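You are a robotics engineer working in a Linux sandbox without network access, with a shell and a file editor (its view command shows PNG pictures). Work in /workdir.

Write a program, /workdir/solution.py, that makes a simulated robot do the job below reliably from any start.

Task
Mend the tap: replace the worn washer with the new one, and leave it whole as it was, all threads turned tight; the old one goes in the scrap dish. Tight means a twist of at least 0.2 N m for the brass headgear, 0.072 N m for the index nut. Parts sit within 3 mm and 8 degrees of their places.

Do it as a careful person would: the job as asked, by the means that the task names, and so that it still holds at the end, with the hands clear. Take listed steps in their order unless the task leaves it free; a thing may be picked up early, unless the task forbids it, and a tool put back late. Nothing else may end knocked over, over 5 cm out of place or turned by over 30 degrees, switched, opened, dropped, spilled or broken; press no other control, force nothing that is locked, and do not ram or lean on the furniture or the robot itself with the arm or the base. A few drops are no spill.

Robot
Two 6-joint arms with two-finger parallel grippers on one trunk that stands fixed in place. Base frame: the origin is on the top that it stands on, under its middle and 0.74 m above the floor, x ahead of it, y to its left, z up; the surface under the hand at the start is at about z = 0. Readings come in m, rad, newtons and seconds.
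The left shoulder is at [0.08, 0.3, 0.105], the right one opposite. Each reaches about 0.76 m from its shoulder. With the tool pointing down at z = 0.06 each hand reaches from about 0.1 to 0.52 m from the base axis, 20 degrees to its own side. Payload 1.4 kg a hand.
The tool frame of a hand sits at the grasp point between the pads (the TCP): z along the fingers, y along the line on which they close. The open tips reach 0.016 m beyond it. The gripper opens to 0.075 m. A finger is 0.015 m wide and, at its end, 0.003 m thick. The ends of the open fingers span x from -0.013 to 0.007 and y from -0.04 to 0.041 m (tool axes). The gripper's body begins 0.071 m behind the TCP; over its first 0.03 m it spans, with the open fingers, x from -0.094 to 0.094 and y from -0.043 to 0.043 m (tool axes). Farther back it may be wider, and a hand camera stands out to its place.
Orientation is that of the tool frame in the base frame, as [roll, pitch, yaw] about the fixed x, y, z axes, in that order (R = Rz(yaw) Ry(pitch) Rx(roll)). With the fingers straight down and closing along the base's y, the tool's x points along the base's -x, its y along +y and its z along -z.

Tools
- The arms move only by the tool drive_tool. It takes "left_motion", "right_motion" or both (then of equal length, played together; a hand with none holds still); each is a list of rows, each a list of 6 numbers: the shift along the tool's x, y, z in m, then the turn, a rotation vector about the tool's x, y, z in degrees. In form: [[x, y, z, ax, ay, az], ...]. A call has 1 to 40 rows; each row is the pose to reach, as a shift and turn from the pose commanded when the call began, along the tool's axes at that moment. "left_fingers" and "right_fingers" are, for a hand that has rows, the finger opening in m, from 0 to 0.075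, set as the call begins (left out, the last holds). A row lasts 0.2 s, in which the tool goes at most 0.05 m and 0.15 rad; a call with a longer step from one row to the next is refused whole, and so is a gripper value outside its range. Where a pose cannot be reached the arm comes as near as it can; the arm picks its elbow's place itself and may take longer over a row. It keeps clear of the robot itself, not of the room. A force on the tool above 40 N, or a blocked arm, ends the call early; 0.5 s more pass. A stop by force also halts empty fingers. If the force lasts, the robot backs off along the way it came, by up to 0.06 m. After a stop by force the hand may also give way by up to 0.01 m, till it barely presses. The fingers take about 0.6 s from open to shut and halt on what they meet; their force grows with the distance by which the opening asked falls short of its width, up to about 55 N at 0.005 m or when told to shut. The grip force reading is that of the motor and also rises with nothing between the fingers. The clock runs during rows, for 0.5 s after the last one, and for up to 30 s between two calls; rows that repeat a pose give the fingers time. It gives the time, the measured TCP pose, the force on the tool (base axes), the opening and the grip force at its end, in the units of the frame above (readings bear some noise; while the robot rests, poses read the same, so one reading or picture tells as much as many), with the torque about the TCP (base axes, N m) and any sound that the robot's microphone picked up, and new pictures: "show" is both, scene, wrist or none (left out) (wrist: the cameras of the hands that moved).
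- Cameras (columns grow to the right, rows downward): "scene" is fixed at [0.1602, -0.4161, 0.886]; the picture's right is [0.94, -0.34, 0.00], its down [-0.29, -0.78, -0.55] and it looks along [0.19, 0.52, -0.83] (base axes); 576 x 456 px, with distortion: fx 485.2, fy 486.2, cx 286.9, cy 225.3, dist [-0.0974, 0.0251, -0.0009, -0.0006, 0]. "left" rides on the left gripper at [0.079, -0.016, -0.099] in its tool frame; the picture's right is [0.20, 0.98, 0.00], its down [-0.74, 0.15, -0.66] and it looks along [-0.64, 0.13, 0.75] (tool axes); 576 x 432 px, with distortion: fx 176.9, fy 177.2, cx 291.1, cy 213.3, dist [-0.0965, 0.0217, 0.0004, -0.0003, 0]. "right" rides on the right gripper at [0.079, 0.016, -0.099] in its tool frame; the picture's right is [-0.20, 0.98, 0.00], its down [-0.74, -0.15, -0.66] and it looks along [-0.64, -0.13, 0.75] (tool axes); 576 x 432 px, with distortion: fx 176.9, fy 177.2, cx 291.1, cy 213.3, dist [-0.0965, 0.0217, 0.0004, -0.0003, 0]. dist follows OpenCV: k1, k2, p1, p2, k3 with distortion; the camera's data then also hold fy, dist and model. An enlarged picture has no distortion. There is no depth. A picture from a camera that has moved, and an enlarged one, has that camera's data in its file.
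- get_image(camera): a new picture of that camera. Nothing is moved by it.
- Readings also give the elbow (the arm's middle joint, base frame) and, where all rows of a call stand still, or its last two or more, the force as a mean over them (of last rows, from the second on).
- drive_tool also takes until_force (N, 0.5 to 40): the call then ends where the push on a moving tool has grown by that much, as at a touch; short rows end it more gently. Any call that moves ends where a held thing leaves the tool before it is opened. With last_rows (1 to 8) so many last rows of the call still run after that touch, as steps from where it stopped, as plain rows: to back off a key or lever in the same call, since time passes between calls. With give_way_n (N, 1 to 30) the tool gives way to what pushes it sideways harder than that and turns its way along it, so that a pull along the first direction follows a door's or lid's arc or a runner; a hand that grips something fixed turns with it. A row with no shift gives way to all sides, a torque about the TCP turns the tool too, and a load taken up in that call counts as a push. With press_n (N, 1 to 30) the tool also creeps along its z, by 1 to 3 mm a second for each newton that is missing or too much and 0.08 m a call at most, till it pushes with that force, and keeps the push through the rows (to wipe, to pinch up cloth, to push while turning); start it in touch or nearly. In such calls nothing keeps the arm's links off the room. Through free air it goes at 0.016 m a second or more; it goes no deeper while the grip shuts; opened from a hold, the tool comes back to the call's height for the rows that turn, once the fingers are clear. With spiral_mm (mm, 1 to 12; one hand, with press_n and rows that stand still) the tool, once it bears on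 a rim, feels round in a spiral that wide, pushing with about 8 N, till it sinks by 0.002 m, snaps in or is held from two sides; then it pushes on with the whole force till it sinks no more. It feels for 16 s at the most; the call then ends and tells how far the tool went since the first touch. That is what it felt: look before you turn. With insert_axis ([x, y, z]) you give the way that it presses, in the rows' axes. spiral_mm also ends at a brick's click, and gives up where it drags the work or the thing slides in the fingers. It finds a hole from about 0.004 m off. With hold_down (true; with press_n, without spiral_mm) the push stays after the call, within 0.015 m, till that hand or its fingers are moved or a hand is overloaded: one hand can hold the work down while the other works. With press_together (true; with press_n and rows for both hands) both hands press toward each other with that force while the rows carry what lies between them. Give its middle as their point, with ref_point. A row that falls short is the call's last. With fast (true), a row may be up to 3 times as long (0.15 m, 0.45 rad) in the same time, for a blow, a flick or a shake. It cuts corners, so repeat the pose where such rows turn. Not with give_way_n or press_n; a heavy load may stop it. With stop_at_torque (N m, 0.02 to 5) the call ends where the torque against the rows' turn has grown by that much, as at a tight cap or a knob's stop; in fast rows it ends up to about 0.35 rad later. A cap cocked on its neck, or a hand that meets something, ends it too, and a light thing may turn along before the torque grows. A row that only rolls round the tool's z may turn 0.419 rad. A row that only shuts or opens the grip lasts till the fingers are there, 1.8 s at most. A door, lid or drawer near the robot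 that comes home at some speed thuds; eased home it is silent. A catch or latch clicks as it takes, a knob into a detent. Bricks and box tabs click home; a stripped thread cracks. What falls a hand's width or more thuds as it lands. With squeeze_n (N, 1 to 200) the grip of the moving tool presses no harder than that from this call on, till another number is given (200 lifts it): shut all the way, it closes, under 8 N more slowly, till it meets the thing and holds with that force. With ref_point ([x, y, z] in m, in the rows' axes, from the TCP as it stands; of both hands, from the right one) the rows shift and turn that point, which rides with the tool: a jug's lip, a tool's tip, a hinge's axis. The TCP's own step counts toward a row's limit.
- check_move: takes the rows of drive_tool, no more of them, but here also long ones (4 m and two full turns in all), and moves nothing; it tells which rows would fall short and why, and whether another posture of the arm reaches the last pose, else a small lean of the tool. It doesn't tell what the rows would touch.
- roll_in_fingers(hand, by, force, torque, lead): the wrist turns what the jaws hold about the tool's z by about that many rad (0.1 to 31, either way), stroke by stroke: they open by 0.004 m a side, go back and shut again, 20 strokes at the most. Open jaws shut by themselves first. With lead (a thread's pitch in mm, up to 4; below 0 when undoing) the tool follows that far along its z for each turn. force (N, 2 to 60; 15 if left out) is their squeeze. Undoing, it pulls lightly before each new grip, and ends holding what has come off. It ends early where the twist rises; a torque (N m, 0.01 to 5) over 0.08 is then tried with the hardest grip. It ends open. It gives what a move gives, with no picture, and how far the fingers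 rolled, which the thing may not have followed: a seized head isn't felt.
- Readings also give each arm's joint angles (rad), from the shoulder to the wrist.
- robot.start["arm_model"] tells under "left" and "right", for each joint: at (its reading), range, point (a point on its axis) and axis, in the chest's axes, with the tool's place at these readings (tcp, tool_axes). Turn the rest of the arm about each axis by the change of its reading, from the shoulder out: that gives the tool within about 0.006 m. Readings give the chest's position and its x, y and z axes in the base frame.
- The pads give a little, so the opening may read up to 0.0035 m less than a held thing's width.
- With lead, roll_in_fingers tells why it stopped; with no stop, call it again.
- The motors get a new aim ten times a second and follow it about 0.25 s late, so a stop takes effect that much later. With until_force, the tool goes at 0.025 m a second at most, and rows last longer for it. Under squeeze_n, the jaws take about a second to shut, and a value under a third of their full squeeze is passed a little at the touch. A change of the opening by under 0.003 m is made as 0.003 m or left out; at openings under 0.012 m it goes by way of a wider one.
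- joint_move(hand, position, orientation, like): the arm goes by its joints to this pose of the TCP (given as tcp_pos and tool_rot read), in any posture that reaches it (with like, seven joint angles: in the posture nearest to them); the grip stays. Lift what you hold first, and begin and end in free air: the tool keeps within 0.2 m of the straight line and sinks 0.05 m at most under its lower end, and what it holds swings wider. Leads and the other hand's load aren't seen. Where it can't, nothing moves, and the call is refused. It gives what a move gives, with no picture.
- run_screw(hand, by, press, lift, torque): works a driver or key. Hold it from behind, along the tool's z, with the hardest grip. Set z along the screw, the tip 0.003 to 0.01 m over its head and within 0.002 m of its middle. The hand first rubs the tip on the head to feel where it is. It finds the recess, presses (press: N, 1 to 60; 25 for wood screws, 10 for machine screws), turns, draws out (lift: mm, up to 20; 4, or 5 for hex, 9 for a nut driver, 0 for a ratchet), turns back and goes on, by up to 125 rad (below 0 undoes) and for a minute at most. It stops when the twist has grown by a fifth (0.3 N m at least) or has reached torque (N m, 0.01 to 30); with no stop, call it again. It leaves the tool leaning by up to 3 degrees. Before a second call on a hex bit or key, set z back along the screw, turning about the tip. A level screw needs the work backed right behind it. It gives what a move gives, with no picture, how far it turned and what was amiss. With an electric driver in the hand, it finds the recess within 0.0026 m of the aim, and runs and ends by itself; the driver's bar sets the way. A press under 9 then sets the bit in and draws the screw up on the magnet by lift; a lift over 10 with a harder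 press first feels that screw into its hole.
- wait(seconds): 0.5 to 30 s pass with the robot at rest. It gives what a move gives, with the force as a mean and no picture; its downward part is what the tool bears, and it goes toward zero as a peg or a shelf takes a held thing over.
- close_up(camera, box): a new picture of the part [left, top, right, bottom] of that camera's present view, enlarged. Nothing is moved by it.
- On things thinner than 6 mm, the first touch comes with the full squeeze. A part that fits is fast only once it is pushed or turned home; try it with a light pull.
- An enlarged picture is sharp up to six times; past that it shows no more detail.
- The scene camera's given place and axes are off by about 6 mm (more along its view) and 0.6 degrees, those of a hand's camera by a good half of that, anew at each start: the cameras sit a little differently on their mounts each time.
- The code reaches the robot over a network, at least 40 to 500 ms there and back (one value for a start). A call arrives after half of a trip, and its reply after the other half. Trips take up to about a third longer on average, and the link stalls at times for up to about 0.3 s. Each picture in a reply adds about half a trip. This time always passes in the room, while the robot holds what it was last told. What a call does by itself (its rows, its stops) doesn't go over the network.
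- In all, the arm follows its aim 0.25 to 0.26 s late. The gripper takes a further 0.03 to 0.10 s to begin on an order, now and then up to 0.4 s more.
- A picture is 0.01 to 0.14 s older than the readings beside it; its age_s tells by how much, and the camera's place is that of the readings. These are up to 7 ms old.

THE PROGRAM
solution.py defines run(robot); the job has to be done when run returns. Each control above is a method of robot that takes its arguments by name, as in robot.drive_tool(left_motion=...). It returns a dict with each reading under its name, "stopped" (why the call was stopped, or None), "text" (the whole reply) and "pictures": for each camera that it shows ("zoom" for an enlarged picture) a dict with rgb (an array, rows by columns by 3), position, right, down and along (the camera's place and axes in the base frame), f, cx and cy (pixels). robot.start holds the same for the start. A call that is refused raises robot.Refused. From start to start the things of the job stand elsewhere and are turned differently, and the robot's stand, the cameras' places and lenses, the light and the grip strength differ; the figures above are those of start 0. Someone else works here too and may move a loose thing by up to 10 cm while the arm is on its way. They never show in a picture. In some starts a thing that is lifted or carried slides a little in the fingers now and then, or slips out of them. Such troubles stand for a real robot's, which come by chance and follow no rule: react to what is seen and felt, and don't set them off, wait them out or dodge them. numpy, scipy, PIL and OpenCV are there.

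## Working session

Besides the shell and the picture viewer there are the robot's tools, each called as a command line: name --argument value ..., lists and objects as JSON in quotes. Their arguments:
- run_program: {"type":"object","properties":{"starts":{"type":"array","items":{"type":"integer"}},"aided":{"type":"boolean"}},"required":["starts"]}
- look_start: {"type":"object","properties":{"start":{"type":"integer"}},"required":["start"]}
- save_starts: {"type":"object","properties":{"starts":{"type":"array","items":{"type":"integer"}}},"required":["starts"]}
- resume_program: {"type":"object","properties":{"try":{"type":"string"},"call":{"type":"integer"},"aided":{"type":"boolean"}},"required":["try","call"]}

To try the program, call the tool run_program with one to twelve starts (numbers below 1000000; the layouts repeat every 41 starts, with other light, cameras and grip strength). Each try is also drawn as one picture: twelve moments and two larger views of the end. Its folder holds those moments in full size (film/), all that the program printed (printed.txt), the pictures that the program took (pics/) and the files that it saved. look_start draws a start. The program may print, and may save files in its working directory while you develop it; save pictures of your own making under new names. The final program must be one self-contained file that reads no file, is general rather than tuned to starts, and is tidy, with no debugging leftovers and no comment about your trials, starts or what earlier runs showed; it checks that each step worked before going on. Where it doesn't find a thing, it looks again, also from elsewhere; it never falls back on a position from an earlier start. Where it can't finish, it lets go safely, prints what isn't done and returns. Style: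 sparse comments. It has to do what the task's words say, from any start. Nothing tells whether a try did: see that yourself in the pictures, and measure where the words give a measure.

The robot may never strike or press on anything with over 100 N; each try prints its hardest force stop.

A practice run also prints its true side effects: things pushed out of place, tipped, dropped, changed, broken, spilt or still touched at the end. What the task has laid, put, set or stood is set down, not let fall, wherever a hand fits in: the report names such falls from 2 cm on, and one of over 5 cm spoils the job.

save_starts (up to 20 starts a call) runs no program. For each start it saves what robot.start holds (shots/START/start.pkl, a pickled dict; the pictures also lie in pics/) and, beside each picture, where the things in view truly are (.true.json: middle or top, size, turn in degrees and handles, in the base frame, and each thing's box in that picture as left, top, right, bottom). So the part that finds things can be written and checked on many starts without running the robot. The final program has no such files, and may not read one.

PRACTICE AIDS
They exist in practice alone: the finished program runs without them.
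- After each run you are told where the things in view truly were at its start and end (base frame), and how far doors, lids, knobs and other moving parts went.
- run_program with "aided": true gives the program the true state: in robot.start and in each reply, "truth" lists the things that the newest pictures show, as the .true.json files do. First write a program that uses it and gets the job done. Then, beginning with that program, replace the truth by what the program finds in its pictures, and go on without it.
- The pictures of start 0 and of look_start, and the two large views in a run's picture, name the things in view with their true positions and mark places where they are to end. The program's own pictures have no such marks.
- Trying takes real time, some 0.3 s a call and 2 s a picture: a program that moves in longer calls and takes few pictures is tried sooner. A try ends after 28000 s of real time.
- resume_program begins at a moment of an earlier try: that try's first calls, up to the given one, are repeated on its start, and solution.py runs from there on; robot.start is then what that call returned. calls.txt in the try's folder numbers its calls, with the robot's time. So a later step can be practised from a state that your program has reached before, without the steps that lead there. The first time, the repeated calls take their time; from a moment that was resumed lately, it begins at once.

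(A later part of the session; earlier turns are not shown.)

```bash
        P, score = self.match(is_brass(self.I), FOOT['width'], FOOT['height'])
        return P if score > 0.2 else None

    def stem(self, part, top):
        """Whether the last stretch of a washer's stem shows over the mouth, up to this height."""
        edges = Edges(self.view)
        P, score = edges.place(lambda c, P, up: cylinder(c, P, up, 0.0038, -0.011, 0, [(0, -1)]), Z * top, Z, 0.002, self.towards)
        self.scores = (score, edges.share(part.colour, P, Z, -0.011, -0.001, 0.0038), *(P - Z * top))
        return score > 0.15 and edges.share(part.colour, P, Z, -0.011, -0.001, 0.0038) > 0.4

    def seal(self):
        for blob in blobs(is_red(self.I), 1000):
            i, j = np.nonzero(blob)
            if 0.031 < np.ptp(j) * self.step < 0.042 and np.ptp(i) * self.step < 0.013:
                ends = np.array([[e, i[np.abs(j - e) < 12].mean()] for e in (j.min(), j.max())])
                ends[:, 0] += scan(self.I, ends, np.array([[1.0, 0]] * 2), 5)[0]
                return [self.point(self.u[0] + u * self.step, self.z[0] + z * self.step) for u, z in ends]
        return None

    def true_view(self):
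        """The camera's pose, corrected by the known size and place of the red seal."""
        ends = self.seal()
        if ends is None:
            return self.view
        span = ends[1] - ends[0]
        Q = rot(np.cross(unit(span), self.across))
        scale = SEAL['width'] / np.linalg.norm(span)
        return self.view.at(Z * SEAL['z'] + Q @ (self.view.c - np.mean(ends, 0)) * scale, Q @ self.view.R)

class Job:
    """The left hand works; the right one lends its camera. Places count from the foot of the tap's axis."""

    def __init__(self, robot):
        self.robot = robot
        self.hand, self.eye = Arm(robot, 'left'), Arm(robot, 'right')
        self.lean, self.sight, self.stand = TILT, None, None
        self.last_seen = {}

    # Moving

    def upright(self, p, swing=0.0, lean=None):
        return attitude(self.hand.bearing(p) + swing, self.lean if lean is None else lean)

    def route(self, p, R):
        """The way to a pose in free air, with the hand tilted outwards only as far as its reach asks."""
        outwards = heading(self.hand.bearing(p) - QUARTER)
        for tilt in np.arange(0, 0.7, 0.04):
            try:
                return self.hand.line(p, rot(outwards * tilt) @ R)
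            except Trouble:
                pass
        raise Trouble('a place is out of reach')

    def go(self, p, swing=0.0, **options):
        for _ in range(3):
            if self.hand.follow(self.route(p, self.upright(p, swing)), **options):
                return
        raise Trouble('the way is blocked')

    def rise(self, z):
        p, R = self.hand.pose()
        if p[2] < z - 0.01:
            self.go(level(p, z), np.arctan2(-R[0, 1], R[1, 1]) - self.hand.bearing(p))

    def travel(self, P, swing=0.0):
        z = self.hand.held.carry if self.hand.held else OVER_ALL
        self.rise(z)
        self.go(level(P, z), swing)

    def clearance(self, P, R, gap):
        tips = P + R @ (TIP - self.hand.point)
        fingers, body = (tips + points @ R.T for points in hand_points(gap))
        points = np.vstack([fingers, body])
        posts = [(0, 0, 0.026, 0.086)] + [(x, 0, 0.014, 0.062) for x in (-0.035, -0.06, -0.085)]
        if self.stand is not None:
            posts += [(*self.stand[:2], 0.029, self.stand[2] + 0.068), (*self.stand[:2], 0.011, self.stand[2] + 0.088)]
        gaps = [np.maximum(np.hypot(points[:, 0] - x, points[:, 1] - y) - r, points[:, 2] - top).min() for x, y, r, top in posts]
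        low = np.vstack([body, fingers[ground(fingers) > ground(tips)]])
        return min(*gaps, (low[:, 2] - ground(low)).min())

    def stance(self, P, gap, ways):
        """Of the ways (cost, swing, lean) to hold the hand at P, the best one that it can reach."""
        def loss(way):
            return way[0] - min(self.clearance(P, self.upright(P, *way[1:]), gap), 0.012)
        for _, swing, lean in sorted(ways, key=loss):
            try:
                self.hand.line(P + heading(self.hand.bearing(P)) * 0.012 + Z * 0.035, self.upright(P, swing, lean), 0.1, 0.3)
            except Trouble:
                continue
            return swing, lean
        raise Trouble('a place is out of reach')

    def come_to(self, P, gap, swings=np.radians([0, 20, -20, 40, -40, 60, -60, 90, -90])):
        """Brings the hand 4 cm over P, as near to its present lean as reach and room allow; gives its swing."""
        ways = [(0.002 * abs(swing) + 0.01 * more, swing, self.lean + more) for swing in swings for more in np.arange(0, 0.55, 0.04)]
        swing, self.lean = self.stance(P, gap, ways)
        self.travel(P, swing)
        self.go(P + Z * 0.04, swing)
        return swing

    def turn(self, z0, z1, a0, a1, **options):
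        n, q, path = int(abs(a1 - a0) / 0.12) + 1, self.hand.q, []
        for k in np.arange(1, n + 1) / n:
            q = self.hand.joints(Z * (z0 + (z1 - z0) * k), self.upright(Z, a0 + (a1 - a0) * k), q)
            path.append(q)
        return self.hand.follow(path, **options)

    # Seeing

    def look(self):
        """Corrects the hand's reading of its pose from the edges of the plate and the board."""
        seen = self.hand.picture()
        v = fit_bench(seen)
        if v.support < 80:
            v = fit_bench(seen, rough=True)
        self.hand.board = seen.board
        if v.support >= 80:
            self.hand.correct(v)
        return self.hand.camera(seen)

    def find_tap(self):
        hand, eye = self.hand, self.eye
        for arm in (eye, hand):
            arm.sync()
            arm.move(level(arm.pose()[0], 0.22), attitude(0, 0.5))
        origin, score = find_bench(View(self.robot.start['pictures']['scene']))
        if score < 0.45:
            for arm in (eye, hand):
                arm.move(arm.points[0] * [1, 1.4, 0] + [0.2, 0, 0.25], attitude(arm.points[0][1] * 1.5, 0.6))
            views = [View(self.robot.get_image(camera='scene')['pictures']['scene']), hand.picture(), eye.picture()]
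            origin, score = max(map(find_bench, views), key=lambda found: found[1])
        if score < 0.3:
            raise Trouble('the tap was not found')
        hand.origin = origin
        for P in np.array([[-0.05, 0, 0.2], [-0.03, 0.05, 0.22], [0, -0.05, 0.22]]):
            hand.move(P, self.upright(P, lean=0.45))
            seen = hand.picture()
            v = fit_bench(seen, rough=True)
            if v.support >= 150:
                hand.origin = eye.origin = origin + 0.6 * level(seen.c - v.c, 0)
                hand.correct(v)
                return
        raise Trouble('the tap was not found from close by')

    def find_fingertips(self):
        for spot in [(-0.12, -0.1), (-0.14, -0.17), (-0.03, -0.17), (-0.13, -0.13)]:
            self.go(level(spot, 0.19))
            self.go(level(spot, 0.085))
            done = self.hand.calibrate()
            self.rise(0.19)
            if done:
                return self.go(Z * 0.18)
        raise Trouble('the fingertips were not found')

    def watch(self):
        """Brings the other hand's camera beside the tap, level with its mouth."""
        eye, d = self.eye, heading(SIDE)
        eye.move(-d * 0.17 + Z * 0.2, attitude(SIDE, 0.55))
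        v = fit_bench(eye.picture(), rough=True)
        eye.board = v.board
        if v.support >= 80:
            eye.correct(v)
        eye.move(-d * 0.14 + Z * 0.097, attitude(SIDE + 0.11, 0.97))
        self.sight = eye.camera()

    def stand_back(self):
        eye = self.eye
        if self.sight is not None:
            self.sight = None
            eye.move(-heading(SIDE) * 0.17 + Z * 0.22, attitude(SIDE, 0.55))
            eye.move(level(eye.points[0] + [0.26, -0.05, 0], 0.26) - eye.origin, attitude(-0.2, 0.6))

    def profile(self, seal_shows=True):
        if self.sight is None:
            self.travel(Z)
            self.watch()
        size = np.array([58, 43.5])
        uv = self.eye.lens.at(self.sight.c, self.sight.R).px(Z * 0.112)
        reply = self.robot.close_up(camera=self.eye.side, box=[int(a) for a in np.r_[uv - size, uv + size]])
        v = View(reply['pictures']['zoom']).at(self.sight.c, self.sight.R)
        v.board = self.eye.board
        for _ in range(2 * seal_shows):
            v = self.sight = Profile(v).true_view()
        return Profile(v)

    def carry_by(self, seen, low, high, beyond):
        """From now on the hand steers the held thing's lower end, and leans so that the thing is upright."""
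        hand, c = self.hand, seen.view.c
        p, R = hand.pose()
        low, high = (c + (P - c) * ((p - c) @ R[:, 1]) / ((P - c) @ R[:, 1]) for P in (low, high))
        up = unit(high - low)
        hand.point = hand.point + R.T @ (low - up * beyond - p)
        self.lean = np.arctan2(-up @ R[:, 0], -up @ R[:, 2])

    def gauge_top(self):
        seen = self.profile()
        ring, foot = seen.ring(), seen.foot()
        if ring is None or foot is None or abs(np.linalg.norm(foot - ring) - 0.066) > 0.008:
            return False
        self.carry_by(seen, ring + unit(foot - ring) * 0.066, ring, 0.0045)
        return True

    def gauge_washer(self):
        seen = self.profile()
        edges, (p, R) = Edges(seen.view), self.hand.pose()
        tip = p + R @ (TIP - self.hand.point)

        def best(angles, start):
            fits = []
            for a in angles:
                up = rot(R[:, 1] * a) @ Z
                fits.append((*edges.place(lambda *pose: washer_shape(*pose, 0.024), start(up), up, 0.008, R[:, 1]), a, up))
            return max(fits, key=lambda fit: fit[1])
        P, _, a, _ = best(np.radians(np.arange(-36, 37, 4)), lambda up: tip - up * NEW.grip)
        P, score, _, up = best(a + np.radians(np.arange(-3, 3.1, 0.75)), lambda up: P)
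        self.scores = (score,)
        if score < 0.18:
            return False
        self.carry_by(seen, P, P + up * 0.02, 0)
        return True

    def gauge(self):
        """Measures from the side how the part sits in the fingers, from higher up if it doesn't show."""
        hand = self.hand
        for _ in range(4):
            if self.gauge_top() if hand.held is TOP else self.gauge_washer():
                return
            hand.lower(min(hand.pose()[0][2] + 0.008, 0.106))
        raise Trouble(f'the {hand.held.name} is not seen under the fingers')

    def find_top(self, P):
        """Where the top stands on its foot near P, and which way its handle points."""
        edges = Edges(self.hand.picture(P + Z * 0.07))
        P, score = edges.place(crown_shape, P, Z, 0.012)
        yaws = np.radians(np.arange(0, 90, 1.5))
        fits = [edges.fit(handle_shape(edges.view.c, P, yaw), P, 2)[1] for yaw in yaws]
        self.scores = (score, max(fits))
        return (P, yaws[np.argmax(fits)]) if score > 0.13 else (None, None)

    def confirm(self, part, P, up):
        edges = Edges(self.hand.picture(P + up * part.grip * 0.6, 64))
        found = edges.recognise(part, poses_about(part, P, up), 0.015)
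        self.scores = (edges.best,)
        return found

    def spot(self, part, view, near):
        for uv in spots(view, part.colour, near)[:5]:
            edges = Edges(self.hand.picture(view.on_level(uv, 0.03), 64))
            found = edges.recognise(part, poses_on(part, view, uv), 0.008)
            found = found and edges.recognise(part, poses_about(part, *found), 0.003)
            self.scores = (edges.best,)
            if found:
                return found
        return None

    def search(self, name, find, near=None):
        for place in ([] if near is None else [np.clip(near[:2], [-0.1, -0.2], [0.05, 0.2])]) + LOOKOUTS:
            if place[1] < -0.04:
                self.stand_back()
            self.travel(place)
            found = find(self.look(), np.array(place if near is None else near))
            if found is not None:
                return found
        raise Trouble(f'the {name} was not found')

    def nut_height(self, seal_shows=True):
        """The height at which to grip the nut, if the top sits in the tap's mouth."""
        ring = self.profile(seal_shows).ring()
        if ring is not None and off_axis(ring) < 0.008 and abs(ring[2] - RING['z']) < 0.018:
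            return ring[2] + NUT_GRIP - RING['z']
        return None

    def seated(self, part):
        if part is TOP:
            return (self.nut_height() or 1) < NUT_FREE + 0.0025
        seen = self.profile()
        return seen.stem(part, WASHER_SEAT + WASHER_LENGTH) and not seen.stem(part, WASHER_SEAT + WASHER_LENGTH + 0.016)

    # Taking and leaving

    def let_go(self, gap):
        self.hand.held, self.hand.point, self.lean = None, TIP, TILT
        self.hand.fingers(gap)

    def grip(self, widths, squeeze=200):
        self.hand.fingers(0, squeeze_n=squeeze)
        return widths[0] < self.hand.gap < widths[1]

    def hold(self, part, foot):
        """Notes that the part is in the fingers; the hand now steers its foot."""
        p, R = self.hand.pose()
        self.hand.held, self.hand.point = part, TIP + R.T @ (foot - p) * [1, 0, 1]
        if part is TOP:
            self.stand = None

    def reach(self, P, gap, swing=0.0, find=lambda P: P):
        """Lowers the open fingers to P, which `find` checks from close by."""
        hand = self.hand
        for _ in range(3):
            hand.move(*hand.above(P, self.upright(P, swing), 0.018), left_fingers=gap)
            self.look()
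            P, aim = find(P), P
            if P is None or np.linalg.norm(P - aim) < 0.005:
                break
        if P is not None:
            hand.trim(hand.above(P, self.upright(P, swing), 0.018)[0], 0.0015, 0.003)
            hand.lower(P[2] + 0.002)
            hand.trim(P, 0.0008)
        return P

    def take(self, part, P, up, tips, swing, squeeze):
        """Grips the part with the fingertips at `tips`, or where a close look shows that they belong."""
        def close(aim):
            found = self.confirm(part, P + aim - tips, up)
            return found and found[0] + tips - P
        aim = self.reach(tips, part.gap, swing, close)
        if aim is not None and self.grip(part.widths, squeeze):
            self.hold(part, P + aim - tips)
            return True
        self.let_go(part.gap)
        return False

    def take_standing(self, part, P):
        tips = P + Z * part.grip
        if part is TOP:
            yaw = self.find_top(P)[1] or 0.0
            swing = self.come_to(tips, part.gap, [wrap(yaw + self.hand.bearing(Z) - self.hand.bearing(P) - ENTRY_YAW, QUARTER)])
        else:
            swing = self.come_to(tips, part.gap)
        if self.take(part, P, Z, tips, swing, part.squeeze):
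            self.hand.lower(P[2] + 0.012)

    def take_lying(self, part, P, up):
        """Grips a lying part across its axis; gives the lean of the hand that would then hold it upright."""
        hand, middle = self.hand, P + up * (part.grip + 0.004 * (part is TOP))
        slant, ways = np.arccos(up[2]), []
        along = np.arctan2(up[1], up[0]) - hand.bearing(middle)
        for side, lean in product((1, -1), np.radians(np.arange(-15, 61, 5))):
            if part is NEW and slant - lean < 1.0:
                cost = 0.003 * (slant - lean)
            else:
                cost = 0.005 + 0.004 * abs(lean - 0.3)
            ways.append((cost, wrap(along + (side < 0) * np.pi), -side * lean))
        swing, self.lean = self.stance(middle, part.gap, ways)
        room = middle[2] - ground(middle) - 0.0055 * abs(np.sin(self.lean))
        tips = middle + self.upright(middle, swing)[:, 2] * min(0.006, room / np.cos(self.lean))
        self.travel(tips, swing)
        self.go(tips + Z * 0.04, swing)
        if self.take(part, P, up, tips, swing, 12 if part is TOP else part.squeeze):
            R = hand.pose()[1]
            return np.arctan2(-up @ R[:, 0], -up @ R[:, 2])
        return None

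    def set_down(self, P, gap, press, swing=0.0):
        hand = self.hand
        p, R = hand.above(P, self.upright(P, swing), 0.008)
        hand.move(p, R, step=0.015)
        hand.trim(p, 0.001, 0.002)
        hand.lower(P[2] - press)
        self.last_seen[hand.held.name] = P
        self.let_go(gap)

    def right_top(self):
        """Lifts the lying top by its nut in a light grip, so that it swings upright, and parks it."""
        hand = self.hand
        hand.point = TIP
        p = hand.pose()[0]
        for z in np.linspace(p[2], TOP.carry + TOP.grip, 5)[1:]:
            hand.move(*hand.pose(self.route(level(p, z), hand.pose()[1])[-1]), step=0.006, hold=1)
        self.lean = 0.5
        self.go(level(p, TOP.carry + TOP.grip))
        self.grip(TOP.widths)
        self.hold(TOP, hand.pose()[0] - Z * TOP.grip)
        self.travel(Z)
        self.look()
        self.park_top()

    def right_washer(self, lean):
        """Stands the lying washer on the clearing; if the hand can't lean that far, lays it there crosswise."""
        hand, spot = self.hand, CLEARING
        self.rise(NEW.carry)
        if abs(lean) < 1.1:
            self.lean = np.clip(lean, -0.95, 0.85)
            swing = self.come_to(spot, NEW.gap)
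        else:
            spot = spot + Z * NEW.rests[0][1]
            swing = self.come_to(spot, NEW.gap, [-QUARTER, QUARTER])
        self.look()
        self.set_down(spot, NEW.gap, 0.002, swing)

    def fetch(self, part):
        """Finds the part, in the tap or wherever else it stands or lies, and tries to take it up."""
        near = self.last_seen.get(part.name)
        if near is not None and off_axis(near) < 0.04:
            z = self.nut_height() if part is TOP else None
            if z is not None:
                return self.unscrew(z)
            if part is WORN and self.seated(part):
                return self.draw_worn()
        P, up = self.search(part.name, lambda view, near: self.spot(part, view, near), near)
        self.last_seen[part.name] = P
        if P[1] < -0.03 or up[2] < 0.9:
            self.stand_back()
        if up[2] > 0.9:
            return self.take_standing(part, P)
        lean = self.take_lying(part, P, up)
        if lean is not None and part is TOP:
            self.right_top()
        elif lean is not None and part is NEW:
            self.right_washer(lean)

    def carry(self, part, deliver, arrived, first=None):
        """Fetches and delivers a part, anew if it slips out or is missed, till a look shows it in its place."""
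        hand = self.hand
        for attempt in range(10):
            try:
                first() if first and not attempt else self.fetch(part)
                if not hand.held:
                    continue
                deliver()
            except Lost:
                self.last_seen[part.name] = hand.pose()[0]
                self.let_go(part.gap)
            if arrived():
                return
        raise Trouble(f'the {part.name} could not be brought to its place')

    # The steps

    def grip_nut(self, z, swing):
        for _ in range(3):
            self.hand.trim(Z * z, 0.0015, 0.001)
            if self.grip(TOP.widths):
                return
            self.let_go(TOP.gap)
            self.reach(Z * z, TOP.gap, swing)
        raise Trouble('the fingers do not find the index nut')

    def unscrew(self, z=NUT_GRIP):
        """Turns the whole top out by its nut, till a light pull lifts it."""
        hand, pull = self.hand, np.eye(6)[1] * 0.06
        self.travel(Z)
        self.look()
        self.reach(Z * min(z, NUT_FREE + 0.008), 0.032, -SWING)
        for _ in range(24):
            end = SWING if z < NUT_FREE + 0.0003 else 0.0
            low, z = min(z, NUT_FREE), z + PITCH * (end + SWING) / (2 * np.pi)
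            high = min(z, NUT_FREE)
            self.grip_nut(low, -SWING)
            self.turn(low, high, -SWING, end, learn=False)
            if not end:
                before = hand.pose()[0][2]
                hand.send([hand.aim - pull] * 4)
                if hand.pose()[0][2] - before > 0.004:
                    break
                hand.send([hand.aim + pull] * 2)
            self.let_go(0.03)
            self.turn(high, high, end, -SWING)
        else:
            raise Trouble('the headgear does not come free')
        self.hold(TOP, hand.pose()[0] - Z * TOP.grip)
        hand.lower(FOOT['z'] + 0.018)
        self.gauge()
        hand.trim(Z * hand.pose()[0][2], 0.0015, 0.003)
        hand.move(Z * 0.095, self.upright(Z), step=0.005)

    def park_top(self):
        if off_axis(self.hand.pose()[0]) < 0.02:
            self.gauge()
        self.travel(STAND)
        self.look()
        self.set_down(STAND, 0.04, 0.003)

    def top_parked(self):
        if off_axis(self.last_seen[TOP.name] - STAND) < 0.015:
            self.rise(0.135)
            found = self.confirm(TOP, STAND, Z)
            self.stand = found and found[0]
        return self.stand is not None

    def draw_worn(self):
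        tips = Z * (WASHER_SEAT + WORN.grip)
        self.go(Z * 0.135)
        self.reach(tips, 0.022)
        if not self.grip(WORN.widths, WORN.squeeze):
            self.last_seen[WORN.name] = tips
            return self.let_go(0.022)
        self.hold(WORN, Z * WASHER_SEAT)
        self.hand.move(Z * 0.085, self.upright(Z), step=0.005)
        self.gauge_washer()

    def scrap_worn(self):
        near = None
        for _ in range(4):
            near = self.search('scrap dish', lambda view, _: locate_dish(view), np.array([0, 0.1]) if near is None else near)
            swing = self.come_to(near, WORN.gap)
            dish = locate_dish(self.look())
            if dish is not None and off_axis(dish - near) < 0.015:
                p, R = self.hand.pose()
                lying = (R @ (TIP - self.hand.point))[2] < 0.015
                return self.set_down(dish + Z * WORN.rests[0][1] * lying, WORN.gap, 0.001, swing)
        raise Trouble('the scrap dish is not where it was seen')

    def worn_scrapped(self):
        near = self.last_seen[WORN.name]
        self.rise(0.13)
        view = self.look()
        dish = locate_dish(view)
        found = dish is not None and off_axis(dish - near) < 0.1 and self.spot(WORN, view, dish)
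        return bool(found) and np.abs(found[0] + found[1] * 0.015 - dish)[:2].max() < DISH['half']

    def centre(self, mouth, z, entry):
        """Holds the part at height z so that the shoulder alone brings it upright over the mouth at `entry`."""
        hand = self.hand
        for _ in range(5):
            self.gauge()
            (p, R), (p0, R0) = hand.above(level(mouth, entry), self.upright(Z), z - entry), hand.pose()
            askew = np.linalg.norm(rotvec(R @ R0.T)[:2]) > 0.025
            if not askew and off_axis(p - p0) < 0.0007 and abs(p[2] - p0[2]) < 0.0015:
                return
            if askew or np.linalg.norm(p - p0) > 0.004:
                hand.move(p + Z * 0.002, R, step=0.005)
                self.look()
            hand.trim(p, 0.0004, 0.001)

    def sink(self, z):
        if self.hand.pose()[0][2] > z + 0.001:
            self.hand.lower(z)
        return self.hand.pose()[0][2] < z + 0.0025

    def seat_washer(self):
        hand = self.hand
        self.travel(Z)
        if self.sight is None:
            self.watch()
        self.go(Z * 0.088)
        self.look()
        for nudge in NUDGES:
            self.centre(heading(SIDE) * nudge, 0.077, 0.069)
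            if self.sink(0.07) and self.sink(0.064):
                break
            hand.lower(0.08)
        else:
            raise Trouble('the new washer does not enter the tap')
        seat = Z * max(WASHER_SEAT, SEAL['top'] + 0.002 - np.linalg.norm(hand.point - TIP))
        p, R = hand.above(seat, self.upright(Z), 0.005)
        hand.move(p, R, step=0.004)
        hand.trim(p, 0.001, 0.0015)
        self.sink(seat[2] - 0.0005)
        self.last_seen[NEW.name] = seat
        self.let_go(0.02)

    def washer_seated(self):
        self.rise(0.135)
        return off_axis(self.last_seen[NEW.name]) < 0.04 and self.seated(NEW)

    def seat_top(self):
        hand = self.hand
        self.travel(Z)
        self.look()
        for nudge in NUDGES:
            mouth = heading(SIDE) * nudge
            self.centre(mouth, 0.089, 0.078)
            if self.sink(0.081) and self.sink(0.076):
                self.gauge_top()
                hand.trim(hand.above(level(mouth / 2, 0.07), self.upright(Z), 0.005)[0], 0.0006, 0.002)
                if self.sink(0.067):
                    self.sink(0.063)
                    self.last_seen[TOP.name] = hand.pose()[0]
                    return self.let_go(0.032)
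            hand.lower(0.092)
        raise Trouble('the headgear does not enter the tap')

    def top_seated(self):
        return off_axis(self.last_seen[TOP.name]) < 0.04 and self.seated(TOP)

    def handle_yaw(self, z=NUT_GRIP):
        for _ in range(3):
            yaw = self.find_top(Z * (z - TOP.grip))[1]
            if yaw is not None:
                return yaw
            self.look()
        raise Trouble('the handle is not seen')

    def stroke(self, z, half):
        self.grip_nut(z, half)
        self.turn(z, z - 0.001, half, -half, learn=False, relax=False)
        self.let_go(0.03)

    def screw_in(self):
        """Runs the top most of the way down its thread; tells whether it has sunk as it should."""
        z = first = self.nut_height(False) or NUT_FREE
        self.reach(Z * z, 0.032, SWING)
        for k in range(9):
            self.stroke(z, SWING)
            z = max(z - PITCH * SWING / np.pi, NUT_GRIP)
            self.turn(z, z, -SWING, SWING if k < 8 else 0.6)
        return (self.nut_height(False) or 1) < max(first - 0.003, NUT_GRIP + 0.002)

    def run_home(self):
        """Short strokes, till the fingers slip round the nut and the handle stands still; gives the handle's yaw."""
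        yaw = self.handle_yaw()
        for _ in range(12):
            self.stroke(NUT_GRIP + 0.0003, 0.6)
            self.turn(NUT_GRIP, NUT_GRIP, -0.6, 0.6)
            yaw, before = self.handle_yaw(), yaw
            if (before - yaw + 0.1) % QUARTER < 0.3:
                return yaw
        raise Trouble('the headgear does not screw home')

    def pull(self, yaw, angle):
        """Turns the handle by two of its balls; gives the twist at the end, or None if the fingers came off."""
        hand, swing = self.hand, wrap(yaw - self.hand.bearing(Z) - 0.28, QUARTER) + 0.28
        hand.fingers(0.072)
        hand.point = TIP * 0.3
        self.reach(Z * HANDLE_GRIP, 0.072, swing)
        held = self.grip((0.05, 0.06)) and self.turn(HANDLE_GRIP, HANDLE_GRIP, swing, swing - angle - 0.05,
                                                     learn=False, relax=False, hold=5)
        twist = hand.torque[2] if held and hand.gap > 0.05 else None
        self.let_go(0.072)
        self.rise(0.15)
        self.go(Z * 0.15)
        self.look()
        return twist

    def tighten(self):
        """The last pull on the handle drags the nut along, tightens both threads and squares the handle."""
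        for _ in range(3):
            yaw = self.run_home()
            angle = left = yaw if 0.25 < yaw < 0.7 else 0.45
            goal, twist = yaw - angle, None
            for _ in range(3):
                twist = self.pull(goal + left, left)
                left = wrap(self.handle_yaw() - goal - 0.3, QUARTER) + 0.3
                if twist is not None or left < 0.1:
                    break
            if twist > 0.28 if twist is not None else left < angle - 0.15:
                return
            self.reach(Z * NUT_GRIP, 0.032, 0.6)
        raise Trouble('the threads do not come tight')

    def open_tap(self):
        self.find_tap()
        self.find_fingertips()
        self.watch()
        self.carry(TOP, self.park_top, self.top_parked, self.unscrew)

    def remove_washer(self):
        self.carry(WORN, self.scrap_worn, self.worn_scrapped, self.draw_worn)

    def fit_washer(self):
        self.carry(NEW, self.seat_washer, self.washer_seated)

    def close_tap(self):
        for _ in range(3):
            self.carry(TOP, self.seat_top, self.top_seated)
            if self.screw_in():
                return
        raise Trouble('the headgear does not catch its thread')

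    def withdraw(self):
        """Sets down what is still held, and takes both hands clear."""
        part = self.hand.held
        try:
            if part is TOP:
                self.travel(STAND)
                self.set_down(STAND, 0.04, 0.003)
            elif part:
                self.stand_back()
                self.set_down(CLEARING, part.gap, 0.001, self.come_to(CLEARING, part.gap))
        except Trouble:
            pass
        self.let_go(max(self.hand.gap, TOP.gap))
        self.rise(0.2)
        self.stand_back()

def run(robot):
    job = Job(robot)
    steps = [('take the top off the tap', job.open_tap), ('put the worn washer in the scrap dish', job.remove_washer),
             ('fit the new washer', job.fit_washer), ('screw the top back in', job.close_tap), ('tighten both threads', job.tighten)]
    try:
        while steps:
            steps[0][1]()
            steps.pop(0)
    except (Trouble, robot.Refused) as trouble:
        print(f'Stopped, as {trouble}. Not done:', '; '.join(name for name, _ in steps))
    try:
        job.withdraw()
    except (Trouble, robot.Refused) as trouble:
        print(f'The hands are not clear, as {trouble}.')
E
python -c "import tap"
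```

```text
(no output)
```

```bash
cd /workdir && ls && wc -l base.py tap.py dev.py devkit.py && cat base.py
```

```text
__pycache__
ba.py
ba2.py
base.py
base_v1.py
base_v2.py
core.py
dev.py
dev1.py
dev2.py
dev3.py
dev4.py
dev5.py
dev6.py
devkit.py
harness.py
job.py
kin.py
last.sh
mk.sh
mont.py
moved.py
pics
pics_of.py
rp.py
runs
shots
solution.py
start0
t_col.py
t_h.py
tab.py
tap.py
tap_v1.py
tap_v2.py
vis.py
vv.py
  449 base.py
  893 tap.py
   24 dev.py
   61 devkit.py
 1427 total
from collections import namedtuple
from itertools import product

import cv2
import numpy as np
from scipy.ndimage import gaussian_filter1d
from scipy.spatial.transform import Rotation

X, Y, Z = np.eye(3)
DOWN = np.diag([-1.0, 1.0, -1.0])
JOINTS = [0, 1, 3, 4, 5, 6]
TIP = np.array([0.0, 0.0, 0.016])
TILT = np.radians(15)
STIFFNESS = np.array([80, 90, 80, 15, 15, 10])
BOARD = dict(x=-0.03, half=(0.133, 0.248), top=0.009)
PLATE = dict(half=(0.06, 0.075), top=0.023, round=0.0015)

class Trouble(Exception):
    pass

class Lost(Trouble):
    pass

def unit(v):
    return v / np.linalg.norm(v, axis=-1, keepdims=True)

def rot(v):
    return cv2.Rodrigues(np.asarray(v, float).reshape(3, 1))[0]

def rotvec(R):
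    w = np.array([R[2, 1] - R[1, 2], R[0, 2] - R[2, 0], R[1, 0] - R[0, 1]]) / 2
    s, c = np.linalg.norm(w), (np.trace(R) - 1) / 2
    if s < 1e-6:
        return w if c > 0 else cv2.Rodrigues(R)[0].ravel()
    return w / s * np.arctan2(s, c)

def square(M):
    U, _, V = np.linalg.svd(np.array(M, float))
    return U @ V

def attitude(yaw, tilt=TILT):
    return rot(Z * yaw) @ rot(-Y * tilt) @ DOWN

class View:
    def __init__(self, pic):
        self.rgb = np.asarray(pic['rgb'])
        self.c = np.array(pic['position'], float)
        self.R = square(np.array([pic['right'], pic['down'], pic['along']]).T)
        self.f = np.array([pic['f'], pic.get('fy', pic['f'])])
        self.pp = np.array([pic['cx'], pic['cy']])
        self.dist = pic.get('dist')
        self.h, self.w = self.rgb.shape[:2]

    def at(self, c, R):
        v = object.__new__(View)
        v.__dict__.update(self.__dict__, c=c, R=R)
        return v

    def px(self, P):
        d = (P - self.c) @ self.R
        xy = d[..., :2] / np.maximum(d[..., 2:], 1e-3)
        if self.dist is not None:
            k1, k2, p1, p2, _ = self.dist
            x, y = xy[..., 0], xy[..., 1]
            r = x * x + y * y
            g = 1 + k1 * r + k2 * r * r
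            xy = np.stack([x * g + 2 * p1 * x * y + p2 * (r + 2 * x * x),
                           y * g + p1 * (r + 2 * y * y) + 2 * p2 * x * y], -1)
        return xy * self.f + self.pp

    def ray(self, uv):
        xy = (np.array(uv, float) - self.pp) / self.f
        if self.dist is not None:
            xy = cv2.undistortPoints(xy.reshape(-1, 1, 2), np.eye(3), np.array(self.dist, float)).reshape(xy.shape)
        return unit(np.concatenate([xy, np.ones(xy.shape[:-1] + (1,))], -1) @ self.R.T)

    def on_level(self, uv, z):
        r = self.ray(uv)
        return self.c + r * ((z - self.c[2]) / r[..., 2:])

    def inside(self, uv, margin=3):
        return (uv > margin).all(-1) & (uv < [self.w - 1 - margin, self.h - 1 - margin]).all(-1)

def sample(F, uv):
    uv = np.asarray(uv, np.float32)
    shape = uv.shape[:-1]
    uv = uv.reshape(-1, shape[-1], 2)
    out = cv2.remap(F, uv[..., 0].copy(), uv[..., 1].copy(), cv2.INTER_LINEAR, borderMode=cv2.BORDER_REPLICATE)
    return out.reshape(shape + F.shape[2:])

def scan(F, uv, n, reach, sigma=1.0):
    s = np.arange(-reach - 3, reach + 3.01, 0.5)
    profile = sample(F, uv[:, None] + s[None, :, None] * n[:, None])
    g = gaussian_filter1d(profile, sigma * 2, axis=1, order=1, mode='nearest') * 2
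    if g.ndim == 3:
        g = np.linalg.norm(g, axis=2)
    k, i = g[:, 6:-6].argmax(1) + 6, np.arange(len(uv))
    a, b, c = g[i, k - 1], g[i, k], g[i, k + 1]
    return s[k] + 0.25 * np.clip((a - c) / np.minimum(a - 2 * b + c, -1e-9), -2, 2), b * ((b >= a) & (b >= c))

def board_colour(view):
    I = cv2.GaussianBlur(view.rgb.astype(np.float32), (0, 0), 1) + 4
    r, g, b = np.log(I).transpose(2, 0, 1)
    green = (2 * g - r - b > 0.3) & (g > r + 0.03) & (g > b) & (I[..., 1] > 40)
    return np.median(I[green], 0) if green.sum() > 200 else np.float32([105, 145, 105])

def balanced(view, blur=0.8):
    return (cv2.GaussianBlur(view.rgb.astype(np.float32), (0, 0), blur) + 4) / view.board

def tints(I):
    L = np.log(I)
    return L[..., 0] - L[..., 1], L[..., 2] - L[..., 1]

def greenness(I):
    a, b = tints(I)
    return np.exp(-(a * a + b * b) / (2 * 0.15 ** 2))

def is_red(I):
    a, b = tints(I)
    return (a > 0.9) & (b > -0.3)

def is_blue(I):
    a, b = tints(I)
    return (b - a > 0.5) & (b > 0.4)

def is_brass(I):
    a, b = tints(I)
    return (b < -0.45) & (a > 0.2)

def is_dull(I):
    a, b = tints(I)
    return (np.abs(a - 0.38) < 0.23) & (np.abs(b + 0.07) < 0.19) & (I[..., 1] < 0.85)

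def blobs(mask, least):
    n, labels, stats, _ = cv2.connectedComponentsWithStats(mask.astype(np.uint8))
    return [labels == k for k in np.argsort(-stats[:, 4]) if k and stats[k, 4] >= least]

def find_bench(view):
    view.board = board_colour(view)
    step = 0.004
    x, y = np.arange(-0.1, 0.85, step), np.arange(-0.8, 0.8, step)
    uv = view.px(x[:, None, None] * X + y[None, :, None] * Y + Z * 0.012)
    green = np.float32(sample(greenness(balanced(view)), uv) * view.inside(uv))
    u, w = np.meshgrid(np.arange(-50, 51) * step, np.arange(-72, 73) * step, indexing='ij')
    beyond = np.maximum(np.abs(u - BOARD['x']) - BOARD['half'][0], np.abs(w) - BOARD['half'][1])
    pattern = np.where(beyond < 0, 1, -1.0 * (beyond < 0.035))
    pattern[(np.abs(u) < PLATE['half'][0]) & (np.abs(w) < PLATE['half'][1])] = -3
    score = cv2.filter2D(green, -1, np.float32(pattern), borderType=cv2.BORDER_CONSTANT) / (pattern > 0).sum()
    i, j = np.unravel_index(score.argmax(), score.shape)
    return np.array([x[i], y[j], 0]), score[i, j]

def bench_edges(c):
    P, N, T, kind = [], [], [], []
    for axis, sign in [(0, 1), (0, -1), (1, 1), (1, -1)]:
        n, t = np.eye(3)[axis] * sign, np.eye(3)[1 - axis]
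        half, rho = PLATE['half'], PLATE['round']
        beyond = c @ n - half[axis]
        e = n * (half[axis] - rho) + Z * (BOARD['top'] + rho if beyond > 0 else PLATE['top'] - rho)
        m = unit(np.cross(t, e - c))
        m *= np.sign(m @ n)
        P.append(e + m * rho + np.linspace(-1, 1, 40)[:, None] * (half[1 - axis] - 0.004) * t)
        N += [m] * 40
        kind += [2 if beyond > 0.012 else 0] * 40
        half = BOARD['half']
        e = X * BOARD['x'] + Z * BOARD['top'] + n * half[axis]
        P.append(e + np.linspace(-1, 1, 100)[:, None] * (half[1 - axis] - 0.006) * t)
        N += [-n] * 100
        kind += [1] * 100
        T += [t] * 140
    return np.concatenate(P), np.array(N), np.array(T), np.array(kind)

def edge_normals(v, P, N, T):
    uv = v.px(P)
    t = unit(v.px(P + T * 1e-4) - uv + 1e-12)
    n = np.stack([t[:, 1], -t[:, 0]], 1)
    n *= np.sign(((v.px(P + N * 1e-4) - uv) * n).sum(1))[:, None]
    return uv, n, v.inside(uv) & (unit(P - v.c) @ v.R[:, 2] > 0.3)

def fit_bench(v, rough=False):
    v.board = board_colour(v)
    I, first = balanced(v), v
    F = [I[..., 1] - 0.62 * I[..., 2], I[..., 1] - 0.62 * I[..., 0]]
    if rough:
        G = cv2.GaussianBlur(greenness(I), (0, 0), 2)
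        grid = np.arange(-0.28, 0.2801, 0.008) * v.f[0]
        shifts = np.stack(np.meshgrid(grid, grid), -1).reshape(-1, 1, 2)
        best = (-np.inf,)
        for roll in np.radians([-6, -3, 0, 3, 6]):
            u = v.at(v.c, v.R @ rot(Z * roll))
            P, N, T, kind = bench_edges(u.c)
            uv, n, ok = edge_normals(u, P, N, T)
            uv, n = uv[ok & (kind != 1)], n[ok & (kind != 1)] * 0.018 * v.f[0]
            score = (sample(G, shifts + uv + n) - sample(G, shifts + uv - n)).sum(1)
            if score.max() > best[0]:
                best = (score.max(), u, uv.mean(0), shifts[score.argmax(), 0])
        _, u, middle, shift = best
        v = u.at(u.c, rot(np.cross(u.ray(middle + shift), u.ray(middle))) @ u.R)
    for i, reach in enumerate([12, 8, 6, 12, 8, 5, 3, 2, 2] if rough else [10, 6, 4, 2, 2]):
        P, N, T, kind = bench_edges(v.c)
        uv, n, ok = edge_normals(v, P, N, T)
        if rough and i < 3:
            ok &= kind != 1
            kind = kind * 0
        ok &= kind < 2
        P, kind, uv, n = P[ok], kind[ok], uv[ok], n[ok]
        offset, strength = np.zeros((2, len(P)))
        for k in set(kind):
            offset[kind == k], strength[kind == k] = scan(F[k], uv[kind == k], n[kind == k], reach)
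        e = uv + n * offset[:, None]
        out, ins = np.log(sample(I, e + n * 4)), np.log(sample(I, e - n * 4))
        good = (strength > 0.015) & (np.abs(out[:, 1] - out[:, 0]) < 0.15) & (np.abs(out[:, 1] - out[:, 2]) < 0.17)
        good &= np.where(kind == 0, ins[:, 2] - ins[:, 1], ins[:, 0] - ins[:, 1]) > 0.25
        P, n, e, kind = P[good], n[good], e[good], kind[good]
        for _ in range(3):
            def residual(x):
                return ((v.at(v.c + x[:3], rot(x[3:]) @ v.R).px(P) - e) * n).sum(1)
            r = residual(np.zeros(6))
            J = np.array([(residual(d * 1e-5) - r) / 1e-5 for d in np.eye(6)]).T
            w = 1 / (1 + (r / (reach * 0.25)) ** 2)
            prior = np.repeat([1e3, 30] if rough else [3e4, 700], 3)
            moved = np.r_[v.c - first.c, rotvec(v.R @ first.R.T)]
            H = J.T @ (J * w[:, None]) + np.diag(prior)
            x = -np.linalg.solve(H, J.T @ (w * r) + prior * moved)
            v = v.at(v.c + x[:3], rot(x[3:]) @ v.R)
    v.support = int((np.abs(r) < 0.7).sum())
    return v

class Arm:
    def __init__(self, robot, side):
        self.robot, self.side = robot, side
        start = robot.start
        model, chest = start['arm_model'][side], np.array(start['chest position'])
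        self.zero, self.limits = np.array(model['at'])[JOINTS], np.array(model['range'])[JOINTS]
        self.points, self.axes = np.array(model['point'])[JOINTS] + chest, unit(np.array(model['axis'])[JOINTS])
        self.tool = (np.array(model['tcp']) + chest, square(np.array(model['tool_axes']).T))
        self.lag = np.array([[8, 19, 11, 18, 17, 14], [-8, -24, -18, -18, -17, -15]]) * 1e-3
        self.kick = np.abs(self.lag) * 1.5
        self.error = np.zeros(6)
        self.point, self.held, self.board = TIP, None, np.float32([105, 145, 105])
        self.origin, self.shift = np.zeros((2, 3))
        self.take(start)
        self.aim = self.q
        self.lens = View(start['pictures'][side])
        p, R = self.read
        self.mount = (R.T @ (self.lens.c - p), R.T @ self.lens.R)

    def fk(self, q):
        R, t, axes, points = np.eye(3), np.zeros(3), [], []
        for a, p, d in zip(self.axes, self.points, q - self.zero):
            axes.append(R @ a)
            points.append(R @ p + t)
            Q = rot(a * d)
            t, R = t + R @ (p - Q @ p), R @ Q
        p, axes = R @ self.tool[0] + t, np.array(axes)
        return p, R @ self.tool[1], np.vstack([np.cross(axes, p - np.array(points)).T, axes.T])

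    def ik(self, p, R, q):
        for _ in range(60):
            p0, R0, J = self.fk(q)
            e = np.r_[p - p0, rotvec(R @ R0.T)]
            if np.abs(e).max() < 1e-6:
                return q
            d = np.linalg.solve(J.T @ J + 1e-7 * np.eye(6), J.T @ e)
            q = q + d * min(1, 0.3 / np.abs(d).max())
        return None

    def take(self, reply):
        get = lambda key: np.array(reply[self.side + '_' + key])
        p, R = get('tcp_pos'), Rotation.from_euler('xyz', get('tool_rot')).as_matrix()
        self.angles = get('joint angles')
        q = self.angles[JOINTS]
        p0, R0, J = self.fk(q)
        w = np.array([1e4] * 3 + [2e3] * 3)
        A = np.vstack([J * w[:, None], np.eye(6) * 2500])
        self.q = q + np.linalg.lstsq(A, np.r_[np.r_[p - p0, rotvec(R @ R0.T)] * w, np.zeros(6)], rcond=None)[0]
        self.read = (p, R)
        self.gap, self.force, self.torque = float(get('finger_gap')), get('contact_force'), get('ft_torque')
        self.reply = reply
        return reply

    def pose(self, q=None):
        p, R, _ = self.fk((self.q if q is None else q) + self.error)
        return p + R @ self.point + self.shift - self.origin, R

    def joints(self, p, R, near=None):
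        q = self.ik(p + self.origin - self.shift - R @ self.point, R, (self.q if near is None else near) + self.error)
        if q is None or (np.abs(q - self.error - self.limits.mean(1)) > np.ptp(self.limits, axis=1) / 2 - 0.03).any():
            raise Trouble('a place is out of reach')
        return q - self.error

    def bearing(self, p):
        d = p + self.origin - self.points[0]
        return np.arctan2(d[1], d[0])

    def sync(self):
        """Makes the commanded pose, from which all rows count, a known one."""
        p, R = self.read
        self.aim = self.q
        try:
            self.take(self.robot.joint_move(hand=self.side, position=p.tolist(), like=self.angles.tolist(),
                                            orientation=Rotation.from_matrix(R).as_euler('xyz').tolist()))
        except self.robot.Refused:
            pass

    def send(self, aims, **options):
        steps, last = [], self.aim
        for q in aims:
            q = np.clip(q, self.limits[:, 0] + 0.02, self.limits[:, 1] - 0.02)
            (p0, R0, _), (p, R, _) = self.fk(last), self.fk(q)
            n = int(max(np.linalg.norm(p - p0) / 0.045, np.linalg.norm(rotvec(R0.T @ R)) / 0.14)) + 1
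            steps += [last + (q - last) * (k + 1) / n for k in range(n)]
            last = q
        for k in range(0, len(steps), 40):
            p0, R0, _ = self.fk(self.aim)
            rows = []
            for q in steps[k:k + 40]:
                p, R, _ = self.fk(q)
                rows.append(np.r_[R0.T @ (p - p0), np.degrees(rotvec(R0.T @ R))].tolist())
            reply = self.take(self.robot.drive_tool(**{self.side + '_motion': rows}, **options))
            self.aim = q
            halted = reply['stopped'] or 'out of reach' in reply['text']
            if halted:
                self.sync()
            if self.held and self.gap < 0.003:
                raise Lost(f'the {self.held.name} slipped out of the fingers')
            if halted:
                return False
        return True

    def sag(self, q):
        return self.held.weight * self.fk(q)[2][2] / STIFFNESS if self.held else 0

    def follow(self, path, hold=3, learn=True, relax=True, **options):
        middle = self.lag.mean(0)
        aims, last, lead = [], self.q, middle
        for q in path:
            d = q - last
            lead = np.where(d > 3e-4, self.lag[0], np.where(d < -3e-4, self.lag[1], lead))
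            aims.append(q + lead + self.sag(q))
            last = q
        before = self.q
        arrived = self.send(aims + aims[-1:] * hold + [last + middle + self.sag(last)] * relax, **options)
        if learn and arrived:
            tail = last - ([before] + list(path))[max(0, len(path) - 4)]
            for j in range(6):
                if abs(tail[j]) > 0.012 and abs(last[j] - self.q[j]) < 0.02:
                    self.lag[int(tail[j] < 0), j] += 0.4 * (last[j] - self.q[j])
        return arrived

    def line(self, p, R, step=0.03, turn=0.11, start=None):
        q = self.q if start is None else start
        p0, R0 = self.pose(q)
        w = rotvec(R0.T @ R)
        n = int(max(np.linalg.norm(p - p0) / step, np.linalg.norm(w) / turn)) + 1
        path = []
        for k in range(1, n + 1):
            q = self.joints(p0 + (p - p0) * k / n, R0 @ rot(w * k / n), q)
            path.append(q)
        return path

    def move(self, p, R, step=0.03, **options):
        return self.follow(self.line(np.array(p, float), R, step), **options)

    def trim(self, p, side=0.0005, height=0.0006, tries=10):
        use = [0, 1, 3]
        for n in range(tries + 1):
            e = p - self.pose()[0]
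            if np.hypot(*e[:2]) < side and abs(e[2]) < height or n == tries:
                return n
            _, R, J = self.fk(self.q + self.error)
            J = (J[:3] + np.cross(J[3:].T, R @ self.point).T)[:, use]
            want = np.zeros(6)
            want[use] = np.linalg.solve(J, e)
            want[use] *= np.abs(want[use]) * np.linalg.norm(J, axis=0) > np.array([side, height, side]) * 0.55
            way, before = (want < 0).astype(int), self.q
            rest = before + self.lag.mean(0) + self.sag(before)
            pulse = np.sign(want) * (self.kick[way, range(6)] + 1.2 * np.abs(want))
            self.send([rest + pulse] * 2 + [rest])
            short = (want - (self.q - before)) * np.sign(want)
            stuck = (want != 0) & (short > 0.7 * np.abs(want))
            self.kick[way, range(6)] += np.where(stuck, 0.1 * self.kick[way, range(6)], np.clip(0.6 * short, -0.004, 0.003))

    def lower(self, z, rows=4, **options):
        q = self.q.copy()
        for _ in range(3):
            dz = self.pose(q + np.eye(6)[1] * 1e-4)[0][2] - self.pose(q)[0][2]
            q[1] += (z - self.pose(q)[0][2]) / dz * 1e-4
        self.follow([self.q + (q - self.q) * (k + 1) / rows for k in range(rows)], **options)

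    def above(self, p, R, height):
        q = self.joints(np.array(p, float), R)
        q[1] -= height / np.hypot(*(p + self.origin - self.points[1])[:2])
        return self.pose(q)

    def fingers(self, gap, rows=4, **options):
        self.send([self.aim] * rows, **{self.side + '_fingers': float(gap)}, **options)

    def camera(self, view=None):
        p, R = self.pose()
        view = (view or self.lens).at(p + R @ (self.mount[0] - self.point), R @ self.mount[1])
        view.board = self.board
        return view

    def picture(self, point=None, half=48):
        if point is None:
            return self.camera(View(self.robot.get_image(camera=self.side)['pictures'][self.side]))
        size = np.array([half, half * 0.75])
        uv = np.clip(self.camera().px(np.array(point, float)), size, [self.lens.w, self.lens.h] - size)
        reply = self.robot.close_up(camera=self.side, box=[int(a) for a in np.r_[uv - size, uv + size]])
        return self.camera(View(reply['pictures']['zoom']))

    def correct(self, view):
        R = view.R @ self.mount[1].T
        tip = view.c - R @ (self.mount[0] - self.point)
        self.shift = np.zeros(3)
        w = np.array([1e3] * 3 + [200] * 3)
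        for _ in range(2):
            p0, R0, J = self.fk(self.q + self.error)
            e = np.r_[tip + self.origin - R @ self.point - p0, rotvec(R @ R0.T)]
            A = np.vstack([J * w[:, None], np.eye(6) * 25])
            self.error = self.error + np.linalg.lstsq(A, np.r_[e * w, -self.error * 25], rcond=None)[0]
        self.shift = tip - self.pose()[0]

    def calibrate(self):
        p, R = self.pose()
        mark = p + R[:, 0] * 0.006
        v = self.picture(mark, 76)
        up = unit(np.cross(mark - v.c, R[:, 1]))
        up *= np.sign(up @ R[:, 2])
        across, along = np.arange(-0.018, 0.018, 1e-4), np.arange(0.014, -0.016, -1e-4)
        bright = cv2.GaussianBlur(v.rgb.max(2).astype(np.float32), (0, 0), 0.7)
        span, ends = self.gap + 0.0034, []
        for sign in (-1, 1):
            P = mark + (sign * span / 2 + across)[None, :, None] * R[:, 1] + along[:, None, None] * up
            I = sample(bright, v.px(P))
            dark = I < (np.percentile(I[-40:], 10) + np.median(I[:40])) / 2
            labels = cv2.connectedComponents(dark.astype(np.uint8))[1]
            if not dark[-1].any():
                return False
            finger = labels == np.bincount(labels[-1][dark[-1]]).argmax()
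            top = np.argmax(finger.sum(1) >= 15)
            if not 10 < top < 260 or finger[top + 20].sum() > 65:
                return False
            ends.append(P[top, 0] + R[:, 1] * np.nonzero(finger[top + 5:top + 20])[1].mean() * 1e-4)
        scale = span / np.linalg.norm(ends[1] - ends[0])
        if abs((ends[1] - ends[0]) @ up) > 0.002 or abs(scale - 1) > 0.14:
            return False
        self.mount = (self.mount[0] + R.T @ (mark - (np.mean(ends, 0) - v.c) * scale - v.c), self.mount[1])
        return True
```

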